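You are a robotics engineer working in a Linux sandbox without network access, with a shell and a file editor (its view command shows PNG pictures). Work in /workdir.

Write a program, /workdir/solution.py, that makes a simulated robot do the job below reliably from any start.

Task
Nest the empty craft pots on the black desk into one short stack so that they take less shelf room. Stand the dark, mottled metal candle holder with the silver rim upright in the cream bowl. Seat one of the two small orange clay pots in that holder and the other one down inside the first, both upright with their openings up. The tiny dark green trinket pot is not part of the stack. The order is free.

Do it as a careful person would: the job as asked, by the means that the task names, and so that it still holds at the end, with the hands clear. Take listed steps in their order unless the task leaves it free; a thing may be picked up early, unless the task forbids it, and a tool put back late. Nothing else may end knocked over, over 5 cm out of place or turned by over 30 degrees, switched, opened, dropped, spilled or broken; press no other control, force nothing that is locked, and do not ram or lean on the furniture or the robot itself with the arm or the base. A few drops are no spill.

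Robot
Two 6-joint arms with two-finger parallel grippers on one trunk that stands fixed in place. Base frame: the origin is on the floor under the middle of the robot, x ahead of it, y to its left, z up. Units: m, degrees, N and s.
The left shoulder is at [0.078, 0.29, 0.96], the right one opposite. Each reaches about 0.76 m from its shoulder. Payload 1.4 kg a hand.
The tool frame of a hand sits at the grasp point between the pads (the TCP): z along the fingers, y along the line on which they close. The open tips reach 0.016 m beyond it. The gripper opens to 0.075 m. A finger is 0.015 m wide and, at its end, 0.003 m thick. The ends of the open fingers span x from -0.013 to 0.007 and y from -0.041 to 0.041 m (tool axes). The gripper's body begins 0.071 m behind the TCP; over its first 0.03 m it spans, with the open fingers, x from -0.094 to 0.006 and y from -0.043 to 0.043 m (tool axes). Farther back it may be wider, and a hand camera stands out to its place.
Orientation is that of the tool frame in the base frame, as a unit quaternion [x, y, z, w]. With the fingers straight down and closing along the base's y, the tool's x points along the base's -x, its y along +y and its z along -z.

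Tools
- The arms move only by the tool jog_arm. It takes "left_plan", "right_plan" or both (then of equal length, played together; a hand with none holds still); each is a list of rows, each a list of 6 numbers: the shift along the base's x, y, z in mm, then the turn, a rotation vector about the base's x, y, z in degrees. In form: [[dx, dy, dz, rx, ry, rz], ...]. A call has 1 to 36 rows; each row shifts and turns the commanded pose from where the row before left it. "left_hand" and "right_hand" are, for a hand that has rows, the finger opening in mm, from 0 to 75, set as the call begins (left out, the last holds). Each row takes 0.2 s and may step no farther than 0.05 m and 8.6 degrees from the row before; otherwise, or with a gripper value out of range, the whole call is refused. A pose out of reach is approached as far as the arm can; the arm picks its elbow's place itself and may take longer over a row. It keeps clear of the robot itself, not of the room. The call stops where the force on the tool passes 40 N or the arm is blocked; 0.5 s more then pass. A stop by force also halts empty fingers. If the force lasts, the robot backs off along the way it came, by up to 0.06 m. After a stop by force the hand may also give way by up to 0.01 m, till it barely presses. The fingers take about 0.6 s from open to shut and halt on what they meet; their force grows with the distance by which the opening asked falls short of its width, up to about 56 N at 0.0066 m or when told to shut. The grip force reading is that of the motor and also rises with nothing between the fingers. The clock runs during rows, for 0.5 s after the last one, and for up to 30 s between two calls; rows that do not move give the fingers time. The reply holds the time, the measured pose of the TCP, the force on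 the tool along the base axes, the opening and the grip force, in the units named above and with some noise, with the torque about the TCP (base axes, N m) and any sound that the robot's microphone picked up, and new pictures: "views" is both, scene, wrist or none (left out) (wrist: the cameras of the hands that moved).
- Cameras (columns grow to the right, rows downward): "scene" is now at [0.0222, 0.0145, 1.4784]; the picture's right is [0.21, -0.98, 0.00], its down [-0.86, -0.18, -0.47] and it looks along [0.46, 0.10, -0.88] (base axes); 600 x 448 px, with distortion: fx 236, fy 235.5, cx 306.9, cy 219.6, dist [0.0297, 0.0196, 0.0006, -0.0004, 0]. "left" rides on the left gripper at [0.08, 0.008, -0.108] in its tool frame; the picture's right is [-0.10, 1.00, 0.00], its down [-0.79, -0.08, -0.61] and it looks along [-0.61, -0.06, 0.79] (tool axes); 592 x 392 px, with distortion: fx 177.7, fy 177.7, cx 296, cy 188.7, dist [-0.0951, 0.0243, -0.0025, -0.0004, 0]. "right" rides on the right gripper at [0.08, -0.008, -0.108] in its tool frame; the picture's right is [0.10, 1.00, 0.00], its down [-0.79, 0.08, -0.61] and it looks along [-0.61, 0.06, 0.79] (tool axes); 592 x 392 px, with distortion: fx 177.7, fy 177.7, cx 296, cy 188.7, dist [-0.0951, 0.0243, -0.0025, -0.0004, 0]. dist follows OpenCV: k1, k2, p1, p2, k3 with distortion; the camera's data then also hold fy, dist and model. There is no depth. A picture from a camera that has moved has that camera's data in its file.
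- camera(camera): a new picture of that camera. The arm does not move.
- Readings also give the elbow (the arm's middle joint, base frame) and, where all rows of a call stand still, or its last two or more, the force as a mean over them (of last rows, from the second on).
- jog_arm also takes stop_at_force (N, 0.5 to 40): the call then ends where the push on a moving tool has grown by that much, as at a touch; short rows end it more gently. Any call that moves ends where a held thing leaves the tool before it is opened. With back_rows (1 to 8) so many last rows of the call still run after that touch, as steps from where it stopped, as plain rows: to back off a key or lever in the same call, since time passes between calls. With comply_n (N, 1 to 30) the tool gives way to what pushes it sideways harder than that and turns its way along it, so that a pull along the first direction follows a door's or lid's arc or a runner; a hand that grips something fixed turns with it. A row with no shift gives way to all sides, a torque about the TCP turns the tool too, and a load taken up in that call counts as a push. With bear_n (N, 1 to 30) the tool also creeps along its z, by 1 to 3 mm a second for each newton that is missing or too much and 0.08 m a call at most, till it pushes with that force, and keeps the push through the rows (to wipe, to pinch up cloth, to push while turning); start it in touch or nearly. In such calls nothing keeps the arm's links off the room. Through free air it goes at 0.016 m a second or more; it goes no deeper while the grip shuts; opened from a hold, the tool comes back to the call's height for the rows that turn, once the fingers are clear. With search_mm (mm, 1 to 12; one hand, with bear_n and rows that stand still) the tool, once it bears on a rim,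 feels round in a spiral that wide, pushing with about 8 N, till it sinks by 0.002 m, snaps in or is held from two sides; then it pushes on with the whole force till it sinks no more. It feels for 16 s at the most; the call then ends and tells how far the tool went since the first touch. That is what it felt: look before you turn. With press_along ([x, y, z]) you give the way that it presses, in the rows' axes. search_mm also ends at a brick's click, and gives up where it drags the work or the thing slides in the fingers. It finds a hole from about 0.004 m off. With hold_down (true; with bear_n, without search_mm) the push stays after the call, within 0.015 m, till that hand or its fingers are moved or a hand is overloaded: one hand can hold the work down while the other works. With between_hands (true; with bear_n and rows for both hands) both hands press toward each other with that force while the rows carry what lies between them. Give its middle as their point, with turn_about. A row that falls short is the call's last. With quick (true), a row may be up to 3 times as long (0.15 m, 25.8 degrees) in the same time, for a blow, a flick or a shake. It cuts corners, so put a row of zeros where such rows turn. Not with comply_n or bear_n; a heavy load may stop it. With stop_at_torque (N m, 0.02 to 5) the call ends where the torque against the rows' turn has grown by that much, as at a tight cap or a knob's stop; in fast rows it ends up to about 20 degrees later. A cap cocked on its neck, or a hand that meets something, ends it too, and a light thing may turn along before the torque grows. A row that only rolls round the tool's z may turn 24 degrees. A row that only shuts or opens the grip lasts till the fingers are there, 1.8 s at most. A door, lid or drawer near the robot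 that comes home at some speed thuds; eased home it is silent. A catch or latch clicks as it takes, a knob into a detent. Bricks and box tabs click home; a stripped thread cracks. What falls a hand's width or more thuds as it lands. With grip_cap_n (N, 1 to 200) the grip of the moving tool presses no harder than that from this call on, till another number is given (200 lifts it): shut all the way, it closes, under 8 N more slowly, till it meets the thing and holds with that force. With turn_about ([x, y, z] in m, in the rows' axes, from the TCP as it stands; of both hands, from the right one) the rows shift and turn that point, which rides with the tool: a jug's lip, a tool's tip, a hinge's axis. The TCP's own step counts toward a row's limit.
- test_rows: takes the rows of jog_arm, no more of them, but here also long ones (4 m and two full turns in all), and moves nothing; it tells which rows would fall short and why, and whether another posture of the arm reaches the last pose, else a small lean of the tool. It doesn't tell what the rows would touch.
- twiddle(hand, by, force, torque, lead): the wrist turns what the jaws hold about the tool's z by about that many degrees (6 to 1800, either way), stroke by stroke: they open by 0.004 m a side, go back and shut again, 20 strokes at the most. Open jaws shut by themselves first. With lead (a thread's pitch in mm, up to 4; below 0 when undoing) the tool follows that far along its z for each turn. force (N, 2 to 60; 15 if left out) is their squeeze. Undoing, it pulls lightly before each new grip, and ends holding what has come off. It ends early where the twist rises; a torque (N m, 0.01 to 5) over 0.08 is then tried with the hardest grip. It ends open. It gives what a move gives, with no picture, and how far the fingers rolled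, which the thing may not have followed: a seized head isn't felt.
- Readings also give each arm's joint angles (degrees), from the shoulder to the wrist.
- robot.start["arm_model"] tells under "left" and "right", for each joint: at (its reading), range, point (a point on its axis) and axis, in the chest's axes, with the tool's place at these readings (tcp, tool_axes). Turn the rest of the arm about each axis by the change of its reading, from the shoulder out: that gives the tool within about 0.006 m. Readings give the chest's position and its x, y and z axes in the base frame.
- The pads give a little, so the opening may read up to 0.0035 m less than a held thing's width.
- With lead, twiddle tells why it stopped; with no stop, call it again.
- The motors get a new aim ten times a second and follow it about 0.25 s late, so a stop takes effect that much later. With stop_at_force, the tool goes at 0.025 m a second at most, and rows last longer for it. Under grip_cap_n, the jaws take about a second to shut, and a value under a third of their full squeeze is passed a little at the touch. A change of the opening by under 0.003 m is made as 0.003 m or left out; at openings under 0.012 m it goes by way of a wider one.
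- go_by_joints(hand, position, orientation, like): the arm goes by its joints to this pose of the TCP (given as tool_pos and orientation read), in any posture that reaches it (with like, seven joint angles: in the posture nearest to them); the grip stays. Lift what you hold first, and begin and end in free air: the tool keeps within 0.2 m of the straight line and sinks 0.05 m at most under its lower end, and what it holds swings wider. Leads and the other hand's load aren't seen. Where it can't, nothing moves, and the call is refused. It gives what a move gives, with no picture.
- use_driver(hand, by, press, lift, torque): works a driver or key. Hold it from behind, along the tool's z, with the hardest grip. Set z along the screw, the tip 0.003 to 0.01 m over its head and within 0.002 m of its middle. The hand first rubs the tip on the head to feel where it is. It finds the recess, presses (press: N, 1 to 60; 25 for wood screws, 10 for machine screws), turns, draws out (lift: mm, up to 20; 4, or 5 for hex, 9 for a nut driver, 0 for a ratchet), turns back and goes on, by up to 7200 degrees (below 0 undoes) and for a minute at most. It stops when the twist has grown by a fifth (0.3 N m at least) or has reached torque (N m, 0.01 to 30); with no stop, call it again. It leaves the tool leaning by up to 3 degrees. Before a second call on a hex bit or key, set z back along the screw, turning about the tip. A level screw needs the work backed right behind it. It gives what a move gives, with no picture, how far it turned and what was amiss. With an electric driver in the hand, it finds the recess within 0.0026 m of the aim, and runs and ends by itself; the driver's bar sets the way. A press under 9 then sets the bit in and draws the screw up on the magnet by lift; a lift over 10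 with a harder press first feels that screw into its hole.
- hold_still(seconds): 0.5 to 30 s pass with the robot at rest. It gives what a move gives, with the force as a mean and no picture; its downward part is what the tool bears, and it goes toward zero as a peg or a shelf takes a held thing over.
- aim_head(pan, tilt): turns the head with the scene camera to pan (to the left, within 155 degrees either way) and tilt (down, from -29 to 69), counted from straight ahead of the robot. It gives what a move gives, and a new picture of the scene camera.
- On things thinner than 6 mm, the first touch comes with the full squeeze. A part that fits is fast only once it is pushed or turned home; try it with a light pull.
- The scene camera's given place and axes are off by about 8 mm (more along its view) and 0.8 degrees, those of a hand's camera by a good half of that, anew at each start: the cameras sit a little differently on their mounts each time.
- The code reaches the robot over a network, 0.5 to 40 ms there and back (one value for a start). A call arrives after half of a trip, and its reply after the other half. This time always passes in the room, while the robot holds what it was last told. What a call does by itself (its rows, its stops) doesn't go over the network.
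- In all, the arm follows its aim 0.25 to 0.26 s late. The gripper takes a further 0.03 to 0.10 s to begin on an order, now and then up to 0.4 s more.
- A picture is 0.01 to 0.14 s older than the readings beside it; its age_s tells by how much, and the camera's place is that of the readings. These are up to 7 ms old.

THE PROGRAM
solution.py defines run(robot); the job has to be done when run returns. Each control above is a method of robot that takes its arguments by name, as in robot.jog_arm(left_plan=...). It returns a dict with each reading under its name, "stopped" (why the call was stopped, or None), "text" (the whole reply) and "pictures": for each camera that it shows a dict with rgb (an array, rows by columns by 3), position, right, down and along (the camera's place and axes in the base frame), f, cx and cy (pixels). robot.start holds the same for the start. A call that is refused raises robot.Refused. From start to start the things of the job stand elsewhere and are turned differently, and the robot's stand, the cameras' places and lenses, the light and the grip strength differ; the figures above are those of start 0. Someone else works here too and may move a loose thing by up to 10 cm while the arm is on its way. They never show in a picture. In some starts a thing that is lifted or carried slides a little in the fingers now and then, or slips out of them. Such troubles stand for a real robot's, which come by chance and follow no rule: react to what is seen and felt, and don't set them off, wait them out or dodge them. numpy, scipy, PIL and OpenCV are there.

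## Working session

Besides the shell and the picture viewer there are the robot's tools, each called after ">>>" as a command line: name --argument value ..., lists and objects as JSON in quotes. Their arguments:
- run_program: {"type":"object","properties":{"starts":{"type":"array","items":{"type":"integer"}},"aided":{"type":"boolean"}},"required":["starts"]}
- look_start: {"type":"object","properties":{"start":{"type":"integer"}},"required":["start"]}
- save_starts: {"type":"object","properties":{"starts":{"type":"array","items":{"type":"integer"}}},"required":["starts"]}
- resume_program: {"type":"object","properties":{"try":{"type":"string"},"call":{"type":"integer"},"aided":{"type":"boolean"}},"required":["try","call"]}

Start 0 reads:
t: 0.0
left_tool_pos: [0.2986, 0.1479, 0.993]
left_orientation: [0.003, 1.0, 0.005, -0.003]
left_ft_force: [-1.0, -1.3, -0.8]
left_ft_torque: [-0.01, -0.01, 0.02]
left_opening: 0.075
left_finger_force: 0.0
left_joint angles: [28.6, 11.2, 0.0, 89.3, 80.0, 90.4, 28.3]
left_elbow: [0.1229, 0.2659, 1.2189]
right_tool_pos: [0.28, -0.433, 1.0127]
right_orientation: [-0.001, 1.0, -0.003, -0.005]
right_ft_force: [0.6, 0.2, 0.5]
right_ft_torque: [0.01, 0.0, 0.01]
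right_opening: 0.075
right_finger_force: 0.1
right_joint angles: [-26.4, 5.8, 0.0, 91.2, 83.3, 90.7, -26.5]
right_elbow: [0.1018, -0.3212, 1.2231]
chest position: [0.0001, 0.0001, 0.9601]
chest axes: [[1.0, 0.0, 0.0], [0.0, 1.0, 0.0], [0.0, 0.0, 1.0]]
head pan, tilt: [12.0, 61.7]
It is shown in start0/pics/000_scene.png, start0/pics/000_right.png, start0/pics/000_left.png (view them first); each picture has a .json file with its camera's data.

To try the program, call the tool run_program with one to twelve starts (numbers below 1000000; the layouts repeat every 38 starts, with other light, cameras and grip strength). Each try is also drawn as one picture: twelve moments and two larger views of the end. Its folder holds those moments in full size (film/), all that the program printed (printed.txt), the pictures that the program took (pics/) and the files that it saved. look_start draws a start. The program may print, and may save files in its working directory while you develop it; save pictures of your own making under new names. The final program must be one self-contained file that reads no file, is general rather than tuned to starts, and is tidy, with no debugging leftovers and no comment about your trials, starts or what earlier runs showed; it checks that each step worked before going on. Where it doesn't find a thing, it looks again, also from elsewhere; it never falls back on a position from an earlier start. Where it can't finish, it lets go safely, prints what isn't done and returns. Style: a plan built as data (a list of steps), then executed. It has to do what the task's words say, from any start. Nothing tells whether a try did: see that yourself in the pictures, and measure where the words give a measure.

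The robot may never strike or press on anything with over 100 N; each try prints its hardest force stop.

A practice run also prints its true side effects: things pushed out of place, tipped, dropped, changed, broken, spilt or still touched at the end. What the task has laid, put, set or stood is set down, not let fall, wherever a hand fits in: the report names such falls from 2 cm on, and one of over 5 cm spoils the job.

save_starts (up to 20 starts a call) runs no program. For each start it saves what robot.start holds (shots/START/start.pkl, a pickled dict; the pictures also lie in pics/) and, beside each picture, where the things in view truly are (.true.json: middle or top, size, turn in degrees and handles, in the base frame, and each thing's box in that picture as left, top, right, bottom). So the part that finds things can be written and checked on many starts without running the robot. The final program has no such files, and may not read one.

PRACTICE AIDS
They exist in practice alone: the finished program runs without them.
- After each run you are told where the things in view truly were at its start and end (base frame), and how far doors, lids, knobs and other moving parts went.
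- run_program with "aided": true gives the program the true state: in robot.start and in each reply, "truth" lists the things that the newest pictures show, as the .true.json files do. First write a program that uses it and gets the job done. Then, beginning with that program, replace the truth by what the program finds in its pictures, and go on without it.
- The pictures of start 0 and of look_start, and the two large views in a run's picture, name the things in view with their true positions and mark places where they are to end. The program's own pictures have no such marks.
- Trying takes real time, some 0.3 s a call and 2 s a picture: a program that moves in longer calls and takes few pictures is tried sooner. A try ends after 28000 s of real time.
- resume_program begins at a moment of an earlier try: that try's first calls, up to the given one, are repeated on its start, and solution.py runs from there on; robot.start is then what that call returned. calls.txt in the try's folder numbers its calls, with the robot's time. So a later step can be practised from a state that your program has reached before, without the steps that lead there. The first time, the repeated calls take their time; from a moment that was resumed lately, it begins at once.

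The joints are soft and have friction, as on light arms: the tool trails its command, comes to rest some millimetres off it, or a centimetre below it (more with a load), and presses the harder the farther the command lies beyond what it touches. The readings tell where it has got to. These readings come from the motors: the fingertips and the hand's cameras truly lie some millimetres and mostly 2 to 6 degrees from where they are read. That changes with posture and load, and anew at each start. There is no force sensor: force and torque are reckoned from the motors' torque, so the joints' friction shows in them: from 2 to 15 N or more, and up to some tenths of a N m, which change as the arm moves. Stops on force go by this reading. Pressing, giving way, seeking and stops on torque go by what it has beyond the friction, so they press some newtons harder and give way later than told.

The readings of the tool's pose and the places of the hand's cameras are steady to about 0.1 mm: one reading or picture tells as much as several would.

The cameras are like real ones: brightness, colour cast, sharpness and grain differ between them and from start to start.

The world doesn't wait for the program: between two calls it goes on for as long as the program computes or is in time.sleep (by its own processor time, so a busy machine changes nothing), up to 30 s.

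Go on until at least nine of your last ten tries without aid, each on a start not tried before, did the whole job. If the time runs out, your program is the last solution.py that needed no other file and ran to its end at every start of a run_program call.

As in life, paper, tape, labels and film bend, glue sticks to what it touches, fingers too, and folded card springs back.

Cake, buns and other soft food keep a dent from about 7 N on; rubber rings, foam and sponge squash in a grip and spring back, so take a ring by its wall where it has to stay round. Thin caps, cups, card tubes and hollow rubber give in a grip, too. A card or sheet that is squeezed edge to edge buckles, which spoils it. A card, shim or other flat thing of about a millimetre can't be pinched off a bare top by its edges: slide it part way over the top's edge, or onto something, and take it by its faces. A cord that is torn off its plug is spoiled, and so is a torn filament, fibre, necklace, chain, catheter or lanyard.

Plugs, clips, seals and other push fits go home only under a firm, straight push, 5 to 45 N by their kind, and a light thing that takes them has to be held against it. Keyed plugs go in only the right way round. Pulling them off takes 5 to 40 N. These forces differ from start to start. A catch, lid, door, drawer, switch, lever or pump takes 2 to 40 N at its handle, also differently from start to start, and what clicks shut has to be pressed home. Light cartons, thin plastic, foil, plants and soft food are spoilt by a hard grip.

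```bash
cd /workdir; ls -laR . | head -50; cat start0/pics/*.json; nproc; free -g; python3 -c "import cv2, scipy, numpy; print(cv2.__version__, scipy.__version__, numpy.__version__)"; pip list 2>/dev/null
```

```text
.:
total 16
drwxr-xr-x  4 agent agent 4096 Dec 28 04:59 .
drwxr-xr-x 22 root  root  4096 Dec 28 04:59 ..
drwxr-xr-x  2 agent agent 4096 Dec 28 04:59 pics
drwxr-xr-x  3 agent agent 4096 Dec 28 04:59 start0

./pics:
total 8
drwxr-xr-x 2 agent agent 4096 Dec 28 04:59 .
drwxr-xr-x 4 agent agent 4096 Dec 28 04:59 ..

./start0:
total 12
drwxr-xr-x 3 agent agent 4096 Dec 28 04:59 .
drwxr-xr-x 4 agent agent 4096 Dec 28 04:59 ..
drwxr-xr-x 2 agent agent 4096 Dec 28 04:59 pics

./start0/pics:
total 1176
drwxr-xr-x 2 agent agent   4096 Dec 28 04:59 .
drwxr-xr-x 3 agent agent   4096 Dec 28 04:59 ..
-rw-r--r-- 1 agent agent    279 Jan  1  1970 000_left.json
-rw-r--r-- 1 agent agent 317803 Jan  1  1970 000_left.png
-rw-r--r-- 1 agent agent    278 Jan  1  1970 000_right.json
-rw-r--r-- 1 agent agent 394164 Jan  1  1970 000_right.png
-rw-r--r-- 1 agent agent    275 Jan  1  1970 000_scene.json
-rw-r--r-- 1 agent agent 464857 Jan  1  1970 000_scene.png
{"position": [0.2196, 0.1555, 1.1002], "right": [0.1017, 0.9947, 0.0101], "down": [0.7888, -0.0868, 0.6085], "along": [0.6062, -0.0539, -0.7935], "f": 177.7, "cx": 296.0, "cy": 188.7, "fy": 177.7, "dist": [-0.0951, 0.0243, -0.0025, -0.0004, 0], "model": "radial", "age_s": 0.035}{"position": [0.2014, -0.4404, 1.121], "right": [-0.1003, 0.9949, -0.0068], "down": [0.7924, 0.084, 0.6042], "along": [0.6017, 0.0552, -0.7968], "f": 177.7, "cx": 296.0, "cy": 188.7, "fy": 177.7, "dist": [-0.0951, 0.0243, -0.0025, -0.0004, 0], "model": "radial", "age_s": 0.051}{"position": [0.0222, 0.0145, 1.4784], "right": [0.2083, -0.9781, 0.0], "down":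 [-0.8609, -0.1833, -0.4746], "along": [0.4642, 0.0988, -0.8802], "f": 236.0, "cx": 306.9, "cy": 219.6, "fy": 235.5, "dist": [0.0297, 0.0196, 0.0006, -0.0004, 0], "model": "radial", "age_s": 0.04}2
               total        used        free      shared  buff/cache   available
Mem:               3           0           3           0           0           3
Swap:              0           0           0
4.12.0 1.16.1 2.3.5
```

View /workdir/start0/pics/000_scene.png

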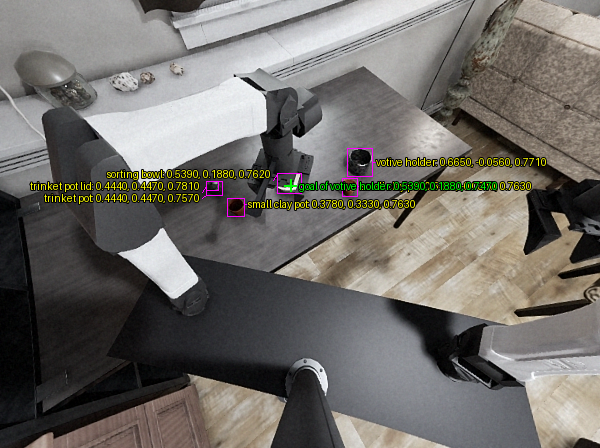

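View /workdir/start0/pics/000_right.png

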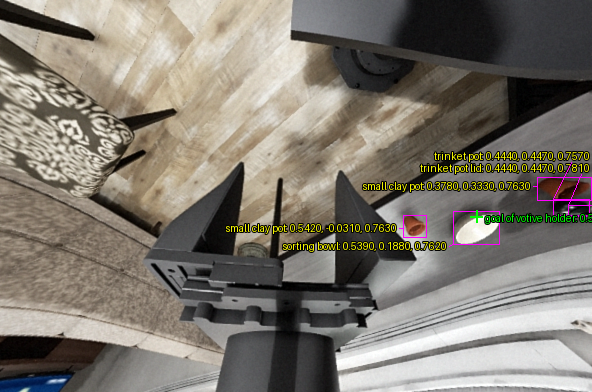

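View /workdir/start0/pics/000_left.png

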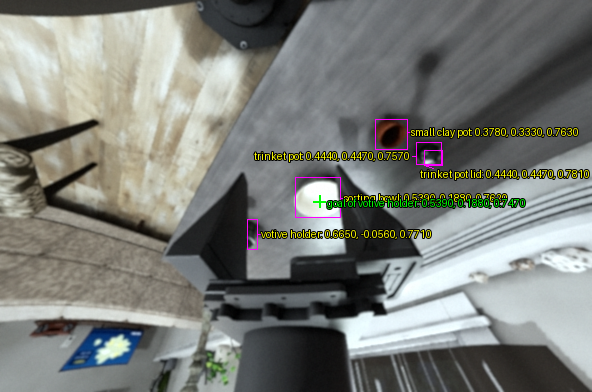

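>>> save_starts --starts '[0,1,2,3,4,5,6,7,8,9,10,11,12,13,14,15,16,17,18,19]'

```text
shots/0: start.pkl, pics/000_scene.true.json, pics/000_right.true.json, pics/000_left.true.json
shots/1: start.pkl, pics/000_scene.true.json, pics/000_right.true.json, pics/000_left.true.json
shots/2: start.pkl, pics/000_scene.true.json, pics/000_right.true.json, pics/000_left.true.json
shots/3: start.pkl, pics/000_scene.true.json, pics/000_right.true.json, pics/000_left.true.json
shots/4: start.pkl, pics/000_scene.true.json, pics/000_right.true.json, pics/000_left.true.json
shots/5: start.pkl, pics/000_scene.true.json, pics/000_right.true.json, pics/000_left.true.json
shots/6: start.pkl, pics/000_scene.true.json, pics/000_right.true.json, pics/000_left.true.json
shots/7: start.pkl, pics/000_scene.true.json, pics/000_right.true.json, pics/000_left.true.json
shots/8: start.pkl, pics/000_scene.true.json, pics/000_right.true.json, pics/000_left.true.json
shots/9: start.pkl, pics/000_scene.true.json, pics/000_right.true.json, pics/000_left.true.json
shots/10: start.pkl, pics/000_scene.true.json, pics/000_right.true.json, pics/000_left.true.json
shots/11: start.pkl, pics/000_scene.true.json, pics/000_right.true.json, pics/000_left.true.json
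shots/12: start.pkl, pics/000_scene.true.json, pics/000_right.true.json, pics/000_left.true.json
shots/13: start.pkl, pics/000_scene.true.json, pics/000_right.true.json, pics/000_left.true.json
shots/14: start.pkl, pics/000_scene.true.json, pics/000_right.true.json, pics/000_left.true.json
shots/15: start.pkl, pics/000_scene.true.json, pics/000_right.true.json, pics/000_left.true.json
shots/16: start.pkl, pics/000_scene.true.json, pics/000_right.true.json, pics/000_left.true.json
shots/17: start.pkl, pics/000_scene.true.json, pics/000_right.true.json, pics/000_left.true.json
shots/18: start.pkl, pics/000_scene.true.json, pics/000_right.true.json, pics/000_left.true.json
shots/19: start.pkl, pics/000_scene.true.json, pics/000_right.true.json, pics/000_left.true.json
```

>>> save_starts --starts '[20,21,22,23,24,25,26,27,28,29,30,31,32,33,34,35,36,37]'

```text
shots/20: start.pkl, pics/000_scene.true.json, pics/000_right.true.json, pics/000_left.true.json
shots/21: start.pkl, pics/000_scene.true.json, pics/000_right.true.json, pics/000_left.true.json
shots/22: start.pkl, pics/000_scene.true.json, pics/000_right.true.json, pics/000_left.true.json
shots/23: start.pkl, pics/000_scene.true.json, pics/000_right.true.json, pics/000_left.true.json
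shots/24: start.pkl, pics/000_scene.true.json, pics/000_right.true.json, pics/000_left.true.json
shots/25: start.pkl, pics/000_scene.true.json, pics/000_right.true.json, pics/000_left.true.json
shots/26: start.pkl, pics/000_scene.true.json, pics/000_right.true.json, pics/000_left.true.json
shots/27: start.pkl, pics/000_scene.true.json, pics/000_right.true.json, pics/000_left.true.json
shots/28: start.pkl, pics/000_scene.true.json, pics/000_right.true.json, pics/000_left.true.json
shots/29: start.pkl, pics/000_scene.true.json, pics/000_right.true.json, pics/000_left.true.json
shots/30: start.pkl, pics/000_scene.true.json, pics/000_right.true.json, pics/000_left.true.json
shots/31: start.pkl, pics/000_scene.true.json, pics/000_right.true.json, pics/000_left.true.json
shots/32: start.pkl, pics/000_scene.true.json, pics/000_right.true.json, pics/000_left.true.json
shots/33: start.pkl, pics/000_scene.true.json, pics/000_right.true.json, pics/000_left.true.json
shots/34: start.pkl, pics/000_scene.true.json, pics/000_right.true.json, pics/000_left.true.json
shots/35: start.pkl, pics/000_scene.true.json, pics/000_right.true.json, pics/000_left.true.json
shots/36: start.pkl, pics/000_scene.true.json, pics/000_right.true.json, pics/000_left.true.json
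shots/37: start.pkl, pics/000_scene.true.json, pics/000_right.true.json, pics/000_left.true.json
```

```bash
cd /workdir; ls shots/0 shots/0/pics; cat shots/0/pics/000_scene.true.json; echo; cat shots/0/pics/000_left.true.json; python3 -c "
import pickle
d=pickle.load(open('shots/0/start.pkl','rb'))
for k,v in d.items():
    if k=='pictures':
        for c,p in v.items():
            print(c,{a:(b if a!='rgb' else b.shape) for a,b in p.items()})
    else: print(k,':',v)
"
```

```text
shots/0:
pics
start.pkl

shots/0/pics:
000_left.json
000_left.png
000_left.true.json
000_right.json
000_right.png
000_right.true.json
000_scene.json
000_scene.png
000_scene.true.json
{"time_s": 0.0, "things": [{"name": "votive holder", "centre": [0.665, -0.056, 0.771], "size": [0.084, 0.084, 0.062], "yaw": 109.0, "tilt": 0, "foot_top_z": [0.74, 0.802], "box": [347, 148, 372, 176]}, {"name": "sorting bowl", "centre": [0.539, 0.188, 0.762], "size": [0.128, 0.122, 0.043], "yaw": -6.0, "tilt": 0, "foot_top_z": [0.74, 0.783], "box": [277, 173, 301, 193]}, {"name": "small clay pot", "centre": [0.542, -0.031, 0.763], "size": [0.054, 0.047, 0.047], "yaw": 15.0, "tilt": 0, "foot_top_z": [0.74, 0.787], "box": [342, 178, 357, 196]}, {"name": "small clay pot", "centre": [0.378, 0.333, 0.763], "size": [0.054, 0.047, 0.047], "yaw": 70.0, "tilt": 0, "foot_top_z": [0.74, 0.787], "box": [227, 198, 244, 216]}, {"name": "trinket pot lid", "centre": [0.444, 0.447, 0.781], "size": [0.038, 0.038, 0.021], "yaw": -45.0, "tilt": 0, "foot_top_z": [0.771, 0.792], "box": [206, 181, 218, 190]}, {"name": "trinket pot", "centre": [0.444, 0.447, 0.757], "size": [0.052, 0.052, 0.034], "yaw": -45.0, "tilt": 0, "foot_top_z": [0.74, 0.774], "box": [206, 181, 222, 195]}]}
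{"time_s": 0.0, "things": [{"name": "votive holder", "centre": [0.665, -0.056, 0.771], "size": [0.084, 0.084, 0.062], "yaw": 109.0, "tilt": 0, "foot_top_z": [0.74, 0.802], "box": [247, 219, 257, 249]}, {"name": "sorting bowl", "centre": [0.539, 0.188, 0.762], "size": [0.128, 0.122, 0.043], "yaw": -6.0, "tilt": 0, "foot_top_z": [0.74, 0.783], "box": [295, 177, 340, 217]}, {"name": "small clay pot", "centre": [0.542, -0.031, 0.763], "size": [0.054, 0.047, 0.047], "yaw": 15.0, "tilt": 0, "foot_top_z": [0.74, 0.787]}, {"name": "small clay pot", "centre": [0.378, 0.333, 0.763], "size": [0.054, 0.047, 0.047], "yaw": 70.0, "tilt": 0, "foot_top_z": [0.74, 0.787], "box": [375, 119, 407, 149]}, {"name": "trinket pot lid", "centre": [0.444, 0.447, 0.781], "size": [0.038, 0.038, 0.021], "yaw": -45.0, "tilt": 0, "foot_top_z": [0.771, 0.792], "box": [424, 150, 442, 165]}, {"name": "trinket pot", "centre": [0.444, 0.447, 0.757], "size": [0.052, 0.052, 0.034], "yaw": -45.0, "tilt": 0, "foot_top_z": [0.74, 0.774], "box": [416, 142, 441, 164]}]}stopped : None
text : t: 0.0
left_tool_pos: [0.2986, 0.1479, 0.993]
left_orientation: [0.003, 1.0, 0.005, -0.003]
left_ft_force: [-1.0, -1.3, -0.8]
left_ft_torque: [-0.01, -0.01, 0.02]
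left_opening: 0.075
left_finger_force: 0.0
left_joint angles: [28.6, 11.2, 0.0, 89.3, 80.0, 90.4, 28.3]
left_elbow: [0.1229, 0.2659, 1.2189]
right_tool_pos: [0.28, -0.433, 1.0127]
right_orientation: [-0.001, 1.0, -0.003, -0.005]
right_ft_force: [0.6, 0.2, 0.5]
right_ft_torque: [0.01, 0.0, 0.01]
right_opening: 0.075
right_finger_force: 0.1
right_joint angles: [-26.4, 5.8, 0.0, 91.2, 83.3, 90.7, -26.5]
right_elbow: [0.1018, -0.3212, 1.2231]
chest position: [0.0001, 0.0001, 0.9601]
chest axes: [[1.0, 0.0, 0.0], [0.0, 1.0, 0.0], [0.0, 0.0, 1.0]]
head pan, tilt: [12.0, 61.7]
t : 0.0
left_tool_pos : [0.2986, 0.1479, 0.993]
left_orientation : [0.003, 1.0, 0.005, -0.003]
left_ft_force : [-1.0, -1.3, -0.8]
left_ft_torque : [-0.01, -0.01, 0.02]
left_opening : 0.075
left_finger_force : 0.0
left_joint angles : [28.6, 11.2, 0.0, 89.3, 80.0, 90.4, 28.3]
left_elbow : [0.1229, 0.2659, 1.2189]
right_tool_pos : [0.28, -0.433, 1.0127]
right_orientation : [-0.001, 1.0, -0.003, -0.005]
right_ft_force : [0.6, 0.2, 0.5]
right_ft_torque : [0.01, 0.0, 0.01]
right_opening : 0.075
right_finger_force : 0.1
right_joint angles : [-26.4, 5.8, 0.0, 91.2, 83.3, 90.7, -26.5]
right_elbow : [0.1018, -0.3212, 1.2231]
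chest position : [0.0001, 0.0001, 0.9601]
chest axes : [[1.0, 0.0, 0.0], [0.0, 1.0, 0.0], [0.0, 0.0, 1.0]]
head pan, tilt : [12.0, 61.7]
scene {'position': array([0.0222, 0.0145, 1.4784]), 'right': array([ 0.2083, -0.9781,  0.    ]), 'down': array([-0.8609, -0.1833, -0.4746]), 'along': array([ 0.4642,  0.0988, -0.8802]), 'f': 236.0, 'cx': 306.9, 'cy': 219.6, 'fy': 235.5, 'dist': array([ 0.0297,  0.0196,  0.0006, -0.0004,  0.    ]), 'model': 'radial', 'age_s': 0.04, 'rgb': (448, 600, 3)}
right {'position': array([ 0.2014, -0.4404,  1.121 ]), 'right': array([-0.1003,  0.9949, -0.0068]), 'down': array([0.7924, 0.084 , 0.6042]), 'along': array([ 0.6017,  0.0552, -0.7968]), 'f': 177.7, 'cx': 296.0, 'cy': 188.7, 'fy': 177.7, 'dist': array([-0.0951,  0.0243, -0.0025, -0.0004,  0.    ]), 'model': 'radial', 'age_s': 0.051, 'rgb': (392, 592, 3)}
left {'position': array([0.2196, 0.1555, 1.1002]), 'right': array([0.1017, 0.9947, 0.0101]), 'down': array([ 0.7888, -0.0868,  0.6085]), 'along': array([ 0.6062, -0.0539, -0.7935]), 'f': 177.7, 'cx': 296.0, 'cy': 188.7, 'fy': 177.7, 'dist': array([-0.0951,  0.0243, -0.0025, -0.0004,  0.    ]), 'model': 'radial', 'age_s': 0.035, 'rgb': (392, 592, 3)}
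arm_model : {'left': {'at': [28.57, 11.25, 0.0, 89.31, 79.97, 90.42, 28.26], 'range': [[-148.0, 173.0], [-88.0, 118.0], [0.0, 0.0], [2.0, 175.0], [-88.0, 88.0], [2.0, 178.0], [-118.0, 118.0]], 'point': [[0.06, 0.3, -0.0409], [0.0776, 0.2904, 0.0], [0.0776, 0.2904, 0.0], [0.1228, 0.2658, 0.2589], [0.344, 0.1454, 0.273], [0.3781, 0.1268, 0.1986], [0.3432, 0.1461, 0.1637]], 'axis': [[0.0, 0.0, -1.0], [0.4782, 0.8783, 0.0], [0.0, 0.0, 0.0], [0.4782, 0.8783, 0.0], [0.4782, 0.8783, 0.0], [0.8782, -0.4782, -0.0093], [0.0047, -0.011, 0.9999]], 'slides': [False, False, False, False, False, False, False], 'tcp': [0.2986, 0.1478, 0.0329], 'tool_axes': [[-1.0, 0.0054, 0.0047], [0.0054, 0.9999, 0.011], [-0.0047, 0.011, -0.9999]]}, 'right': {'at': [-26.36, 5.75, 0.0, 91.24, 83.33, 90.66, -26.47], 'range': [[-148.0, 173.0], [-88.0, 118.0], [0.0, 0.0], [2.0, 175.0], [-88.0, 88.0], [2.0, 178.0], [-118.0, 118.0]], 'point': [[0.06, -0.3, -0.0409], [0.0779, -0.3089, 0.0], [0.0779, -0.3089, 0.0], [0.1016, -0.3206, 0.2627], [0.3261, -0.4318, 0.2924], [0.3611, -0.4492, 0.2182], [0.3253, -0.4319, 0.1831]], 'axis': [[0.0, 0.0, 1.0], [0.4441, 0.896, 0.0], [0.0, 0.0, 0.0], [0.4441, 0.896, 0.0], [0.4441, 0.896, 0.0], [-0.896, 0.4441, 0.0057], [-0.0102, -0.0078, -0.9999]], 'slides': [False, False, False, False, False, False, False], 'tcp': [0.28, -0.433, 0.0526], 'tool_axes': [[-0.9999, -0.0018, 0.0102], [-0.0019, 1.0, -0.0077], [-0.0102, -0.0078, -0.9999]]}}
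```

```bash
cd /workdir; cat > ov.py <<'E'
import json,pickle,numpy as np
for s in range(38):
    d=pickle.load(open(f'shots/{s}/start.pkl','rb'))
    T={}
    for c in ['scene','left','right']:
        for t in json.load(open(f'shots/{s}/pics/000_{c}.true.json'))['things']:
            T[(t['name'],tuple(t['centre']))]=t
    print(s,d['head pan, tilt'],d['left_tool_pos'],d['right_tool_pos'],d['chest position'], d['pictures']['scene']['position'],d['pictures']['scene']['f'],d['pictures']['left']['f'])
    for k,t in sorted(T.items()):
        if 'lid' in t['name']: continue
        print('    ',t['name'],t['centre'],t['size'],t['yaw'],t['tilt'],t['foot_top_z'])
E
python3 ov.py
```

```text
0 [12.0, 61.7] [0.2986, 0.1479, 0.993] [0.28, -0.433, 1.0127] [0.0001, 0.0001, 0.9601] [0.0222 0.0145 1.4784] 236.0 177.7
     small clay pot [0.378, 0.333, 0.763] [0.054, 0.047, 0.047] 70.0 0 [0.74, 0.787]
     small clay pot [0.542, -0.031, 0.763] [0.054, 0.047, 0.047] 15.0 0 [0.74, 0.787]
     sorting bowl [0.539, 0.188, 0.762] [0.128, 0.122, 0.043] -6.0 0 [0.74, 0.783]
     trinket pot [0.444, 0.447, 0.757] [0.052, 0.052, 0.034] -45.0 0 [0.74, 0.774]
     votive holder [0.665, -0.056, 0.771] [0.084, 0.084, 0.062] 109.0 0 [0.74, 0.802]
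1 [-6.5, 61.6] [0.2626, 0.0773, 0.9937] [0.2575, -0.4657, 1.0268] [-0.0, -0.0001, 0.9601] [ 0.0233 -0.0079  1.4785] 285.4 177.7
     small clay pot [0.436, 0.185, 0.763] [0.054, 0.047, 0.047] 156.0 0 [0.74, 0.787]
     small clay pot [0.544, -0.037, 0.763] [0.054, 0.047, 0.047] -167.0 0 [0.74, 0.787]
     sorting bowl [0.61, 0.146, 0.762] [0.128, 0.122, 0.043] 88.0 0 [0.74, 0.783]
     trinket pot [0.523, 0.31, 0.757] [0.052, 0.052, 0.034] -45.0 0 [0.74, 0.774]
     votive holder [0.622, -0.181, 0.771] [0.084, 0.084, 0.062] -126.0 0 [0.74, 0.802]
2 [-15.9, 56.2] [0.257, 0.0957, 1.0274] [0.2838, -0.1746, 1.0329] [-0.0001, -0.0, 0.9599] [ 0.0277 -0.021   1.4854] 235.1 177.7
     small clay pot [0.451, 0.024, 0.763] [0.054, 0.047, 0.047] -67.0 0 [0.74, 0.787]
     small clay pot [0.682, 0.083, 0.763] [0.054, 0.047, 0.047] -28.0 0 [0.74, 0.787]
     sorting bowl [0.694, -0.107, 0.762] [0.128, 0.122, 0.043] -75.0 0 [0.74, 0.783]
     votive holder [0.508, -0.103, 0.771] [0.084, 0.084, 0.062] 172.0 0 [0.74, 0.802]
3 [8.7, 42.1] [0.2627, 0.0714, 1.0178] [0.3318, -0.212, 0.9932] [-0.0001, 0.0001, 0.9601] [0.0443 0.0137 1.5062] 241.5 177.7
     small clay pot [0.605, -0.156, 0.763] [0.054, 0.047, 0.047] -22.0 0 [0.74, 0.787]
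     small clay pot [0.637, 0.136, 0.763] [0.054, 0.047, 0.047] -99.0 0 [0.74, 0.787]
     sorting bowl [0.684, -0.001, 0.762] [0.128, 0.122, 0.043] 141.0 0 [0.74, 0.783]
     votive holder [0.82, -0.186, 0.771] [0.084, 0.084, 0.062] -154.0 0 [0.74, 0.802]
4 [21.2, 41.8] [0.3107, 0.1212, 0.9935] [0.2712, -0.4538, 0.9909] [-0.0, 0.0, 0.9601] [0.0394 0.0332 1.5067] 242.1 177.7
     small clay pot [0.441, 0.177, 0.763] [0.054, 0.047, 0.047] -24.0 0 [0.74, 0.787]
     small clay pot [0.564, 0.061, 0.763] [0.054, 0.047, 0.047] 118.0 0 [0.74, 0.787]
     sorting bowl [0.755, 0.174, 0.762] [0.128, 0.122, 0.043] 138.0 0 [0.74, 0.783]
     trinket pot [0.546, 0.404, 0.757] [0.052, 0.052, 0.034] -45.0 0 [0.74, 0.774]
     votive holder [0.728, -0.128, 0.771] [0.084, 0.084, 0.062] -119.0 0 [0.74, 0.802]
5 [10.7, 58.8] [0.2581, 0.0909, 0.9921] [0.3325, -0.2117, 0.9935] [-0.0, 0.0, 0.9601] [0.0262 0.0137 1.482 ] 291.4 177.7
     small clay pot [0.402, -0.017, 0.763] [0.054, 0.047, 0.047] -117.0 0 [0.74, 0.787]
     small clay pot [0.515, 0.182, 0.763] [0.054, 0.047, 0.047] -8.0 0 [0.74, 0.787]
     sorting bowl [0.648, -0.023, 0.762] [0.128, 0.122, 0.043] -160.0 0 [0.74, 0.783]
     trinket pot [0.472, 0.26, 0.757] [0.052, 0.052, 0.034] -45.0 0 [0.74, 0.774]
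     votive holder [0.696, -0.238, 0.771] [0.084, 0.084, 0.062] -106.0 0 [0.74, 0.802]
6 [10.2, 63.1] [0.2606, 0.0879, 0.9939] [0.2605, -0.468, 0.9948] [0.0002, 0.0002, 0.96] [0.0207 0.012  1.4767] 272.3 177.7
     small clay pot [0.326, 0.07, 0.763] [0.054, 0.047, 0.047] 114.0 0 [0.74, 0.787]
     small clay pot [0.377, 0.194, 0.763] [0.054, 0.047, 0.047] 169.0 0 [0.74, 0.787]
     sorting bowl [0.52, 0.109, 0.762] [0.128, 0.122, 0.043] -127.0 0 [0.74, 0.783]
     votive holder [0.571, -0.207, 0.771] [0.084, 0.084, 0.062] -89.0 0 [0.74, 0.802]
7 [-16.9, 57.2] [0.2602, 0.0863, 0.9931] [0.3223, -0.2267, 0.9934] [0.0, 0.0001, 0.96] [ 0.0261 -0.022   1.484 ] 291.7 177.7
     small clay pot [0.497, -0.098, 0.763] [0.054, 0.047, 0.047] -177.0 0 [0.74, 0.787]
     small clay pot [0.56, 0.198, 0.763] [0.054, 0.047, 0.047] 101.0 0 [0.74, 0.787]
     sorting bowl [0.619, 0.052, 0.762] [0.128, 0.122, 0.043] -79.0 0 [0.74, 0.783]
     votive holder [0.556, -0.243, 0.771] [0.084, 0.084, 0.062] -159.0 0 [0.74, 0.802]
8 [20.9, 49.1] [0.2407, 0.1278, 1.0331] [0.2719, -0.4529, 0.9908] [-0.0001, 0.0001, 0.9599] [0.0331 0.0302 1.4955] 247.3 177.7
     small clay pot [0.399, 0.053, 0.763] [0.054, 0.047, 0.047] -170.0 0 [0.74, 0.787]
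     small clay pot [0.495, 0.251, 0.763] [0.054, 0.047, 0.047] -23.0 0 [0.74, 0.787]
     sorting bowl [0.723, 0.02, 0.762] [0.128, 0.122, 0.043] 133.0 0 [0.74, 0.783]
     votive holder [0.538, -0.09, 0.771] [0.084, 0.084, 0.062] -142.0 0 [0.74, 0.802]
9 [3.5, 55.4] [0.3296, 0.2213, 0.9938] [0.2703, -0.0327, 0.9943] [-0.0, -0.0, 0.9601] [0.0315 0.0048 1.4865] 308.9 177.7
     small clay pot [0.433, -0.027, 0.763] [0.054, 0.047, 0.047] 72.0 0 [0.74, 0.787]
     small clay pot [0.452, 0.212, 0.763] [0.054, 0.047, 0.047] -39.0 0 [0.74, 0.787]
     sorting bowl [0.621, 0.241, 0.762] [0.128, 0.122, 0.043] 48.0 0 [0.74, 0.783]
     trinket pot [0.389, 0.431, 0.757] [0.052, 0.052, 0.034] -45.0 0 [0.74, 0.774]
     votive holder [0.563, 0.058, 0.771] [0.084, 0.084, 0.062] -123.0 0 [0.74, 0.802]
10 [25.3, 46.3] [0.3297, 0.2181, 0.9931] [0.2789, -0.4385, 0.991] [0.0001, -0.0, 0.9601] [0.0331 0.0375 1.4997] 292.2 177.7
     small clay pot [0.617, 0.223, 0.763] [0.054, 0.047, 0.047] -125.0 0 [0.74, 0.787]
     small clay pot [0.636, 0.021, 0.763] [0.054, 0.047, 0.047] 133.0 0 [0.74, 0.787]
     sorting bowl [0.753, 0.193, 0.762] [0.128, 0.122, 0.043] 138.0 0 [0.74, 0.783]
     trinket pot [0.617, 0.405, 0.757] [0.052, 0.052, 0.034] -45.0 0 [0.74, 0.774]
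     votive holder [0.767, -0.022, 0.771] [0.084, 0.084, 0.062] 58.0 0 [0.74, 0.802]
11 [3.8, 63.8] [0.2921, 0.1585, 1.015] [0.2882, -0.4267, 0.9918] [0.0001, 0.0, 0.96] [0.0206 0.0044 1.4759] 220.9 177.7
     small clay pot [0.401, 0.344, 0.763] [0.054, 0.047, 0.047] 114.0 0 [0.74, 0.787]
     small clay pot [0.54, -0.017, 0.763] [0.054, 0.047, 0.047] 15.0 0 [0.74, 0.787]
     sorting bowl [0.551, 0.194, 0.762] [0.128, 0.122, 0.043] 127.0 0 [0.74, 0.783]
     votive holder [0.724, -0.008, 0.771] [0.084, 0.084, 0.062] 158.0 0 [0.74, 0.802]
12 [-6.8, 38.9] [0.3143, 0.1142, 0.9937] [0.2951, -0.1505, 0.9937] [0.0, -0.0001, 0.9601] [ 0.0472 -0.0111  1.5113] 286.6 177.7
     small clay pot [0.598, -0.011, 0.763] [0.054, 0.047, 0.047] -139.0 0 [0.74, 0.787]
     small clay pot [0.66, -0.126, 0.763] [0.054, 0.047, 0.047] 97.0 0 [0.74, 0.787]
     sorting bowl [0.706, 0.075, 0.762] [0.128, 0.122, 0.043] 103.0 0 [0.74, 0.783]
     trinket pot [0.613, 0.207, 0.757] [0.052, 0.052, 0.034] -45.0 0 [0.74, 0.774]
     votive holder [0.803, -0.159, 0.771] [0.084, 0.084, 0.062] -71.0 0 [0.74, 0.802]
13 [2.8, 54.6] [0.2934, 0.1602, 1.0286] [0.2892, -0.422, 0.9901] [-0.0, 0.0, 0.9601] [0.0325 0.0038 1.4876] 245.3 177.7
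     small clay pot [0.39, 0.309, 0.763] [0.054, 0.047, 0.047] 50.0 0 [0.74, 0.787]
     small clay pot [0.423, -0.011, 0.763] [0.054, 0.047, 0.047] 6.0 0 [0.74, 0.787]
     sorting bowl [0.598, 0.324, 0.762] [0.128, 0.122, 0.043] 139.0 0 [0.74, 0.783]
     trinket pot [0.46, 0.431, 0.757] [0.052, 0.052, 0.034] -45.0 0 [0.74, 0.774]
     votive holder [0.718, -0.04, 0.771] [0.084, 0.084, 0.062] -153.0 0 [0.74, 0.802]
14 [10.0, 44.7] [0.261, 0.0825, 0.9937] [0.2536, -0.473, 0.9918] [0.0001, -0.0001, 0.9601] [0.0417 0.0155 1.5021] 221.6 177.7
     small clay pot [0.572, -0.053, 0.763] [0.054, 0.047, 0.047] -119.0 0 [0.74, 0.787]
     small clay pot [0.69, 0.229, 0.763] [0.054, 0.047, 0.047] 128.0 0 [0.74, 0.787]
     sorting bowl [0.729, 0.081, 0.762] [0.128, 0.122, 0.043] 176.0 0 [0.74, 0.783]
     votive holder [0.508, -0.208, 0.771] [0.084, 0.084, 0.062] 158.0 0 [0.74, 0.802]
15 [11.7, 45.6] [0.3015, 0.2523, 1.0207] [0.2983, -0.4019, 0.9914] [-0.0002, -0.0, 0.96] [0.0403 0.0179 1.5007] 275.7 177.7
     small clay pot [0.421, 0.367, 0.763] [0.054, 0.047, 0.047] -80.0 0 [0.74, 0.787]
     small clay pot [0.501, 0.029, 0.763] [0.054, 0.047, 0.047] 89.0 0 [0.74, 0.787]
     sorting bowl [0.674, 0.265, 0.762] [0.128, 0.122, 0.043] -134.0 0 [0.74, 0.783]
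     trinket pot [0.454, 0.437, 0.757] [0.052, 0.052, 0.034] -45.0 0 [0.74, 0.774]
     votive holder [0.692, 0.089, 0.771] [0.084, 0.084, 0.062] -171.0 0 [0.74, 0.802]
16 [8.0, 59.4] [0.3002, 0.1433, 0.9936] [0.2612, -0.4674, 0.9919] [-0.0, 0.0, 0.96] [0.026  0.0102 1.4812] 228.8 177.7
     small clay pot [0.43, 0.091, 0.763] [0.054, 0.047, 0.047] 180.0 0 [0.74, 0.787]
     small clay pot [0.589, 0.221, 0.763] [0.054, 0.047, 0.047] -19.0 0 [0.74, 0.787]
     sorting bowl [0.604, -0.028, 0.762] [0.128, 0.122, 0.043] 61.0 0 [0.74, 0.783]
     votive holder [0.462, -0.162, 0.771] [0.084, 0.084, 0.062] -7.0 0 [0.74, 0.802]
17 [0.7, 55.0] [0.2575, 0.0874, 0.9937] [0.2641, -0.4637, 0.9921] [0.0001, 0.0, 0.9599] [3.210e-02 9.000e-04 1.487e+00] 251.0 177.7
     small clay pot [0.358, 0.07, 0.763] [0.054, 0.047, 0.047] -3.0 0 [0.74, 0.787]
     small clay pot [0.498, 0.304, 0.763] [0.054, 0.047, 0.047] -177.0 0 [0.74, 0.787]
     sorting bowl [0.544, -0.005, 0.762] [0.128, 0.122, 0.043] 119.0 0 [0.74, 0.783]
     votive holder [0.589, -0.184, 0.771] [0.084, 0.084, 0.062] 143.0 0 [0.74, 0.802]
18 [-4.1, 54.3] [0.2615, 0.0808, 0.9935] [0.294, -0.1557, 1.0298] [-0.0001, 0.0, 0.9599] [ 0.0327 -0.0056  1.4879] 254.7 177.7
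     small clay pot [0.528, 0.008, 0.763] [0.054, 0.047, 0.047] 67.0 0 [0.74, 0.787]
     small clay pot [0.605, -0.068, 0.763] [0.054, 0.047, 0.047] -28.0 0 [0.74, 0.787]
     sorting bowl [0.676, 0.144, 0.762] [0.128, 0.122, 0.043] 44.0 0 [0.74, 0.783]
     trinket pot [0.571, 0.25, 0.757] [0.052, 0.052, 0.034] -45.0 0 [0.74, 0.774]
     votive holder [0.78, -0.193, 0.771] [0.084, 0.084, 0.062] -55.0 0 [0.74, 0.802]
19 [7.9, 50.8] [0.3123, 0.1147, 0.994] [0.2432, -0.122, 1.0323] [0.0, 0.0002, 0.96] [0.0361 0.0113 1.493 ] 290.0 177.7
     small clay pot [0.547, 0.057, 0.763] [0.054, 0.047, 0.047] 115.0 0 [0.74, 0.787]
     small clay pot [0.582, -0.067, 0.763] [0.054, 0.047, 0.047] 158.0 0 [0.74, 0.787]
     sorting bowl [0.743, 0.19, 0.762] [0.128, 0.122, 0.043] 172.0 0 [0.74, 0.783]
     trinket pot [0.569, 0.356, 0.757] [0.052, 0.052, 0.034] -45.0 0 [0.74, 0.774]
     votive holder [0.806, -0.137, 0.771] [0.084, 0.084, 0.062] 166.0 0 [0.74, 0.802]
20 [-2.1, 66.7] [0.2586, 0.0861, 0.9943] [0.2579, -0.4695, 0.991] [-0.0, -0.0001, 0.96] [ 0.0166 -0.0023  1.4726] 237.8 177.7
     small clay pot [0.373, 0.028, 0.763] [0.054, 0.047, 0.047] -66.0 0 [0.74, 0.787]
     small clay pot [0.505, 0.254, 0.763] [0.054, 0.047, 0.047] -108.0 0 [0.74, 0.787]
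     sorting bowl [0.631, 0.018, 0.762] [0.128, 0.122, 0.043] -31.0 0 [0.74, 0.783]
     votive holder [0.505, -0.189, 0.771] [0.084, 0.084, 0.062] 32.0 0 [0.74, 0.802]
21 [16.4, 56.5] [0.2503, 0.1064, 1.0218] [0.2635, -0.4651, 0.9951] [0.0001, 0.0, 0.9599] [0.0271 0.0216 1.485 ] 222.7 177.7
     small clay pot [0.437, 0.241, 0.763] [0.054, 0.047, 0.047] -12.0 0 [0.74, 0.787]
     small clay pot [0.446, 0.027, 0.763] [0.054, 0.047, 0.047] -1.0 0 [0.74, 0.787]
     sorting bowl [0.666, 0.089, 0.762] [0.128, 0.122, 0.043] 180.0 0 [0.74, 0.783]
     votive holder [0.62, -0.179, 0.771] [0.084, 0.084, 0.062] -109.0 0 [0.74, 0.802]
22 [17.6, 49.7] [0.2858, 0.1704, 0.9933] [0.2741, -0.4518, 0.9916] [0.0, 0.0002, 0.96] [0.0341 0.0254 1.4946] 261.5 177.7
     small clay pot [0.407, 0.014, 0.763] [0.054, 0.047, 0.047] -179.0 0 [0.74, 0.787]
     small clay pot [0.52, 0.308, 0.763] [0.054, 0.047, 0.047] 159.0 0 [0.74, 0.787]
     sorting bowl [0.588, 0.139, 0.762] [0.128, 0.122, 0.043] -169.0 0 [0.74, 0.783]
     votive holder [0.558, -0.146, 0.771] [0.084, 0.084, 0.062] 104.0 0 [0.74, 0.802]
23 [-1.5, 50.9] [0.27, 0.0474, 0.9948] [0.2932, -0.263, 1.0336] [0.0, -0.0002, 0.9599] [ 0.0367 -0.0021  1.4928] 308.4 177.7
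     small clay pot [0.468, -0.169, 0.763] [0.054, 0.047, 0.047] 113.0 0 [0.74, 0.787]
     small clay pot [0.599, 0.125, 0.763] [0.054, 0.047, 0.047] 180.0 0 [0.74, 0.787]
     sorting bowl [0.655, -0.043, 0.762] [0.128, 0.122, 0.043] -104.0 0 [0.74, 0.783]
     votive holder [0.484, -0.293, 0.771] [0.084, 0.084, 0.062] 82.0 0 [0.74, 0.802]
24 [15.6, 46.6] [0.2929, 0.1577, 0.9935] [0.3039, -0.1351, 0.9934] [-0.0001, 0.0002, 0.96] [0.0381 0.0235 1.4992] 245.8 177.7
     small clay pot [0.5, 0.094, 0.763] [0.054, 0.047, 0.047] -30.0 0 [0.74, 0.787]
     small clay pot [0.616, -0.181, 0.763] [0.054, 0.047, 0.047] -55.0 0 [0.74, 0.787]
     sorting bowl [0.669, 0.139, 0.762] [0.128, 0.122, 0.043] 36.0 0 [0.74, 0.783]
     trinket pot [0.477, 0.265, 0.757] [0.052, 0.052, 0.034] -45.0 0 [0.74, 0.774]
     votive holder [0.612, -0.03, 0.771] [0.084, 0.084, 0.062] -96.0 0 [0.74, 0.802]
25 [1.0, 58.6] [0.2641, 0.0746, 0.9938] [0.2743, -0.19, 1.0338] [-0.0001, -0.0, 0.96] [2.7700e-02 1.3000e-03 1.4823e+00] 236.7 177.7
     small clay pot [0.426, -0.037, 0.763] [0.054, 0.047, 0.047] -146.0 0 [0.74, 0.787]
     small clay pot [0.494, -0.236, 0.763] [0.054, 0.047, 0.047] 116.0 0 [0.74, 0.787]
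     sorting bowl [0.634, 0.084, 0.762] [0.128, 0.122, 0.043] -59.0 0 [0.74, 0.783]
     trinket pot [0.564, 0.185, 0.757] [0.052, 0.052, 0.034] -45.0 0 [0.74, 0.774]
     votive holder [0.678, -0.226, 0.771] [0.084, 0.084, 0.062] 102.0 0 [0.74, 0.802]
26 [8.0, 51.4] [0.2652, 0.0686, 0.9937] [0.25, -0.4774, 0.9922] [0.0, 0.0002, 0.9599] [0.0355 0.0114 1.4921] 226.9 177.7
     small clay pot [0.414, 0.203, 0.763] [0.054, 0.047, 0.047] 49.0 0 [0.74, 0.787]
     small clay pot [0.56, -0.078, 0.763] [0.054, 0.047, 0.047] -175.0 0 [0.74, 0.787]
     sorting bowl [0.607, 0.17, 0.762] [0.128, 0.122, 0.043] -116.0 0 [0.74, 0.783]
     votive holder [0.57, -0.249, 0.771] [0.084, 0.084, 0.062] 60.0 0 [0.74, 0.802]
27 [-12.0, 54.0] [0.2671, 0.0649, 0.9844] [0.236, -0.4858, 0.994] [-0.0, -0.0001, 0.9601] [ 0.0316 -0.0165  1.4884] 273.5 177.7
     small clay pot [0.46, 0.297, 0.763] [0.054, 0.047, 0.047] -34.0 0 [0.74, 0.787]
     small clay pot [0.48, -0.128, 0.763] [0.054, 0.047, 0.047] -81.0 0 [0.74, 0.787]
     sorting bowl [0.467, 0.059, 0.762] [0.128, 0.122, 0.043] -91.0 0 [0.74, 0.783]
     votive holder [0.521, -0.278, 0.771] [0.084, 0.084, 0.062] -50.0 0 [0.74, 0.802]
28 [-8.8, 48.1] [0.2682, 0.0659, 1.0249] [0.2514, -0.4725, 1.0219] [0.0001, 0.0001, 0.9601] [ 0.0387 -0.0132  1.4969] 271.1 177.7
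     small clay pot [0.407, -0.095, 0.763] [0.054, 0.047, 0.047] 111.0 0 [0.74, 0.787]
     small clay pot [0.465, 0.157, 0.763] [0.054, 0.047, 0.047] 127.0 0 [0.74, 0.787]
     sorting bowl [0.654, 0.053, 0.762] [0.128, 0.122, 0.043] -96.0 0 [0.74, 0.783]
     trinket pot [0.454, 0.296, 0.757] [0.052, 0.052, 0.034] -45.0 0 [0.74, 0.774]
     votive holder [0.571, -0.137, 0.771] [0.084, 0.084, 0.062] 141.0 0 [0.74, 0.802]
29 [14.5, 55.4] [0.307, 0.1346, 0.9931] [0.285, -0.1729, 1.0323] [0.0, -0.0, 0.9599] [0.0292 0.0194 1.4866] 262.7 177.7
     small clay pot [0.502, 0.117, 0.763] [0.054, 0.047, 0.047] -39.0 0 [0.74, 0.787]
     small clay pot [0.543, -0.041, 0.763] [0.054, 0.047, 0.047] 126.0 0 [0.74, 0.787]
     sorting bowl [0.698, 0.033, 0.762] [0.128, 0.122, 0.043] -151.0 0 [0.74, 0.783]
     votive holder [0.63, -0.183, 0.771] [0.084, 0.084, 0.062] 9.0 0 [0.74, 0.802]
30 [-12.8, 54.7] [0.2594, 0.0854, 0.9935] [0.2946, -0.1559, 0.9927] [-0.0, 0.0, 0.9601] [ 0.0306 -0.0173  1.4875] 300.8 177.7
     small clay pot [0.367, 0.015, 0.763] [0.054, 0.047, 0.047] 9.0 0 [0.74, 0.787]
     small clay pot [0.667, 0.111, 0.763] [0.054, 0.047, 0.047] 12.0 0 [0.74, 0.787]
     sorting bowl [0.525, -0.026, 0.762] [0.128, 0.122, 0.043] -90.0 0 [0.74, 0.783]
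     votive holder [0.412, -0.245, 0.771] [0.084, 0.084, 0.062] 125.0 0 [0.74, 0.802]
31 [-11.7, 59.0] [0.2519, 0.102, 1.0221] [0.2549, -0.4739, 0.9909] [0.0, 0.0001, 0.96] [ 0.0256 -0.0148  1.4817] 307.0 177.7
     small clay pot [0.466, 0.207, 0.763] [0.054, 0.047, 0.047] 146.0 0 [0.74, 0.787]
     small clay pot [0.52, 0.019, 0.763] [0.054, 0.047, 0.047] -30.0 0 [0.74, 0.787]
     sorting bowl [0.699, 0.005, 0.762] [0.128, 0.122, 0.043] 18.0 0 [0.74, 0.783]
     trinket pot [0.512, 0.3, 0.757] [0.052, 0.052, 0.034] -45.0 0 [0.74, 0.774]
     votive holder [0.667, -0.193, 0.771] [0.084, 0.084, 0.062] -131.0 0 [0.74, 0.802]
32 [-4.5, 54.4] [0.2535, 0.0984, 1.0245] [0.2514, -0.4757, 0.992] [0.0, -0.0, 0.9601] [ 0.0325 -0.0062  1.4878] 265.0 177.7
     small clay pot [0.472, 0.195, 0.763] [0.054, 0.047, 0.047] -159.0 0 [0.74, 0.787]
     small clay pot [0.527, 0.078, 0.763] [0.054, 0.047, 0.047] 103.0 0 [0.74, 0.787]
     sorting bowl [0.689, 0.024, 0.762] [0.128, 0.122, 0.043] 71.0 0 [0.74, 0.783]
     votive holder [0.446, -0.231, 0.771] [0.084, 0.084, 0.062] -39.0 0 [0.74, 0.802]
33 [11.6, 54.7] [0.302, 0.142, 0.9939] [0.2555, -0.4741, 0.9921] [0.0002, -0.0001, 0.9599] [0.0309 0.0158 1.4875] 239.4 177.7
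     small clay pot [0.453, -0.009, 0.763] [0.054, 0.047, 0.047] -152.0 0 [0.74, 0.787]
     small clay pot [0.485, 0.197, 0.763] [0.054, 0.047, 0.047] 105.0 0 [0.74, 0.787]
     sorting bowl [0.75, 0.047, 0.762] [0.128, 0.122, 0.043] 115.0 0 [0.74, 0.783]
     votive holder [0.525, -0.183, 0.771] [0.084, 0.084, 0.062] -71.0 0 [0.74, 0.802]
34 [11.9, 55.9] [0.2551, 0.0931, 1.0154] [0.2474, -0.4795, 0.9918] [-0.0, -0.0, 0.9601] [0.0293 0.0159 1.4858] 264.4 177.7
     small clay pot [0.435, 0.008, 0.763] [0.054, 0.047, 0.047] 82.0 0 [0.74, 0.787]
     small clay pot [0.637, 0.164, 0.763] [0.054, 0.047, 0.047] 121.0 0 [0.74, 0.787]
     sorting bowl [0.676, -0.056, 0.762] [0.128, 0.122, 0.043] -156.0 0 [0.74, 0.783]
     votive holder [0.519, -0.178, 0.771] [0.084, 0.084, 0.062] 146.0 0 [0.74, 0.802]
35 [-6.2, 58.1] [0.3125, 0.1132, 0.9939] [0.3014, -0.144, 1.0252] [0.0, 0.0, 0.9599] [ 0.0279 -0.008   1.483 ] 265.8 177.7
     small clay pot [0.535, 0.085, 0.763] [0.054, 0.047, 0.047] 136.0 0 [0.74, 0.787]
     small clay pot [0.628, 0.185, 0.763] [0.054, 0.047, 0.047] 162.0 0 [0.74, 0.787]
     sorting bowl [0.71, 0.034, 0.762] [0.128, 0.122, 0.043] 124.0 0 [0.74, 0.783]
     votive holder [0.656, -0.152, 0.771] [0.084, 0.084, 0.062] 53.0 0 [0.74, 0.802]
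36 [-15.7, 48.6] [0.2646, 0.0712, 1.0155] [0.2911, -0.1634, 1.0247] [-0.0001, 0.0, 0.96] [ 0.036 -0.023  1.496] 264.0 177.7
     small clay pot [0.402, 0.027, 0.763] [0.054, 0.047, 0.047] 113.0 0 [0.74, 0.787]
     small clay pot [0.452, 0.165, 0.763] [0.054, 0.047, 0.047] 54.0 0 [0.74, 0.787]
     sorting bowl [0.712, -0.118, 0.762] [0.128, 0.122, 0.043] 178.0 0 [0.74, 0.783]
     votive holder [0.501, -0.191, 0.771] [0.084, 0.084, 0.062] -9.0 0 [0.74, 0.802]
37 [-8.3, 59.6] [0.2653, 0.0669, 0.9936] [0.3113, -0.2414, 1.0325] [-0.0001, -0.0001, 0.96] [ 0.0256 -0.0105  1.4809] 309.4 177.7
     small clay pot [0.47, -0.219, 0.763] [0.054, 0.047, 0.047] -101.0 0 [0.74, 0.787]
     small clay pot [0.566, 0.074, 0.763] [0.054, 0.047, 0.047] 32.0 0 [0.74, 0.787]
     sorting bowl [0.709, 0.04, 0.762] [0.128, 0.122, 0.043] -1.0 0 [0.74, 0.783]
     votive holder [0.608, -0.201, 0.771] [0.084, 0.084, 0.062] -3.0 0 [0.74, 0.802]
```

```bash
cd /workdir; mkdir -p v; python3 -c "
from PIL import Image
for k in range(3):
    W=Image.new('RGB',(1800,1792))
    for i in range(12):
        s=k*12+i
        W.paste(Image.open(f'shots/{s}/pics/000_scene.png'),((i%3)*600,(i//3)*448))
    W.save(f'v/sc{k}.png')
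"
```

```text
(no output)
```

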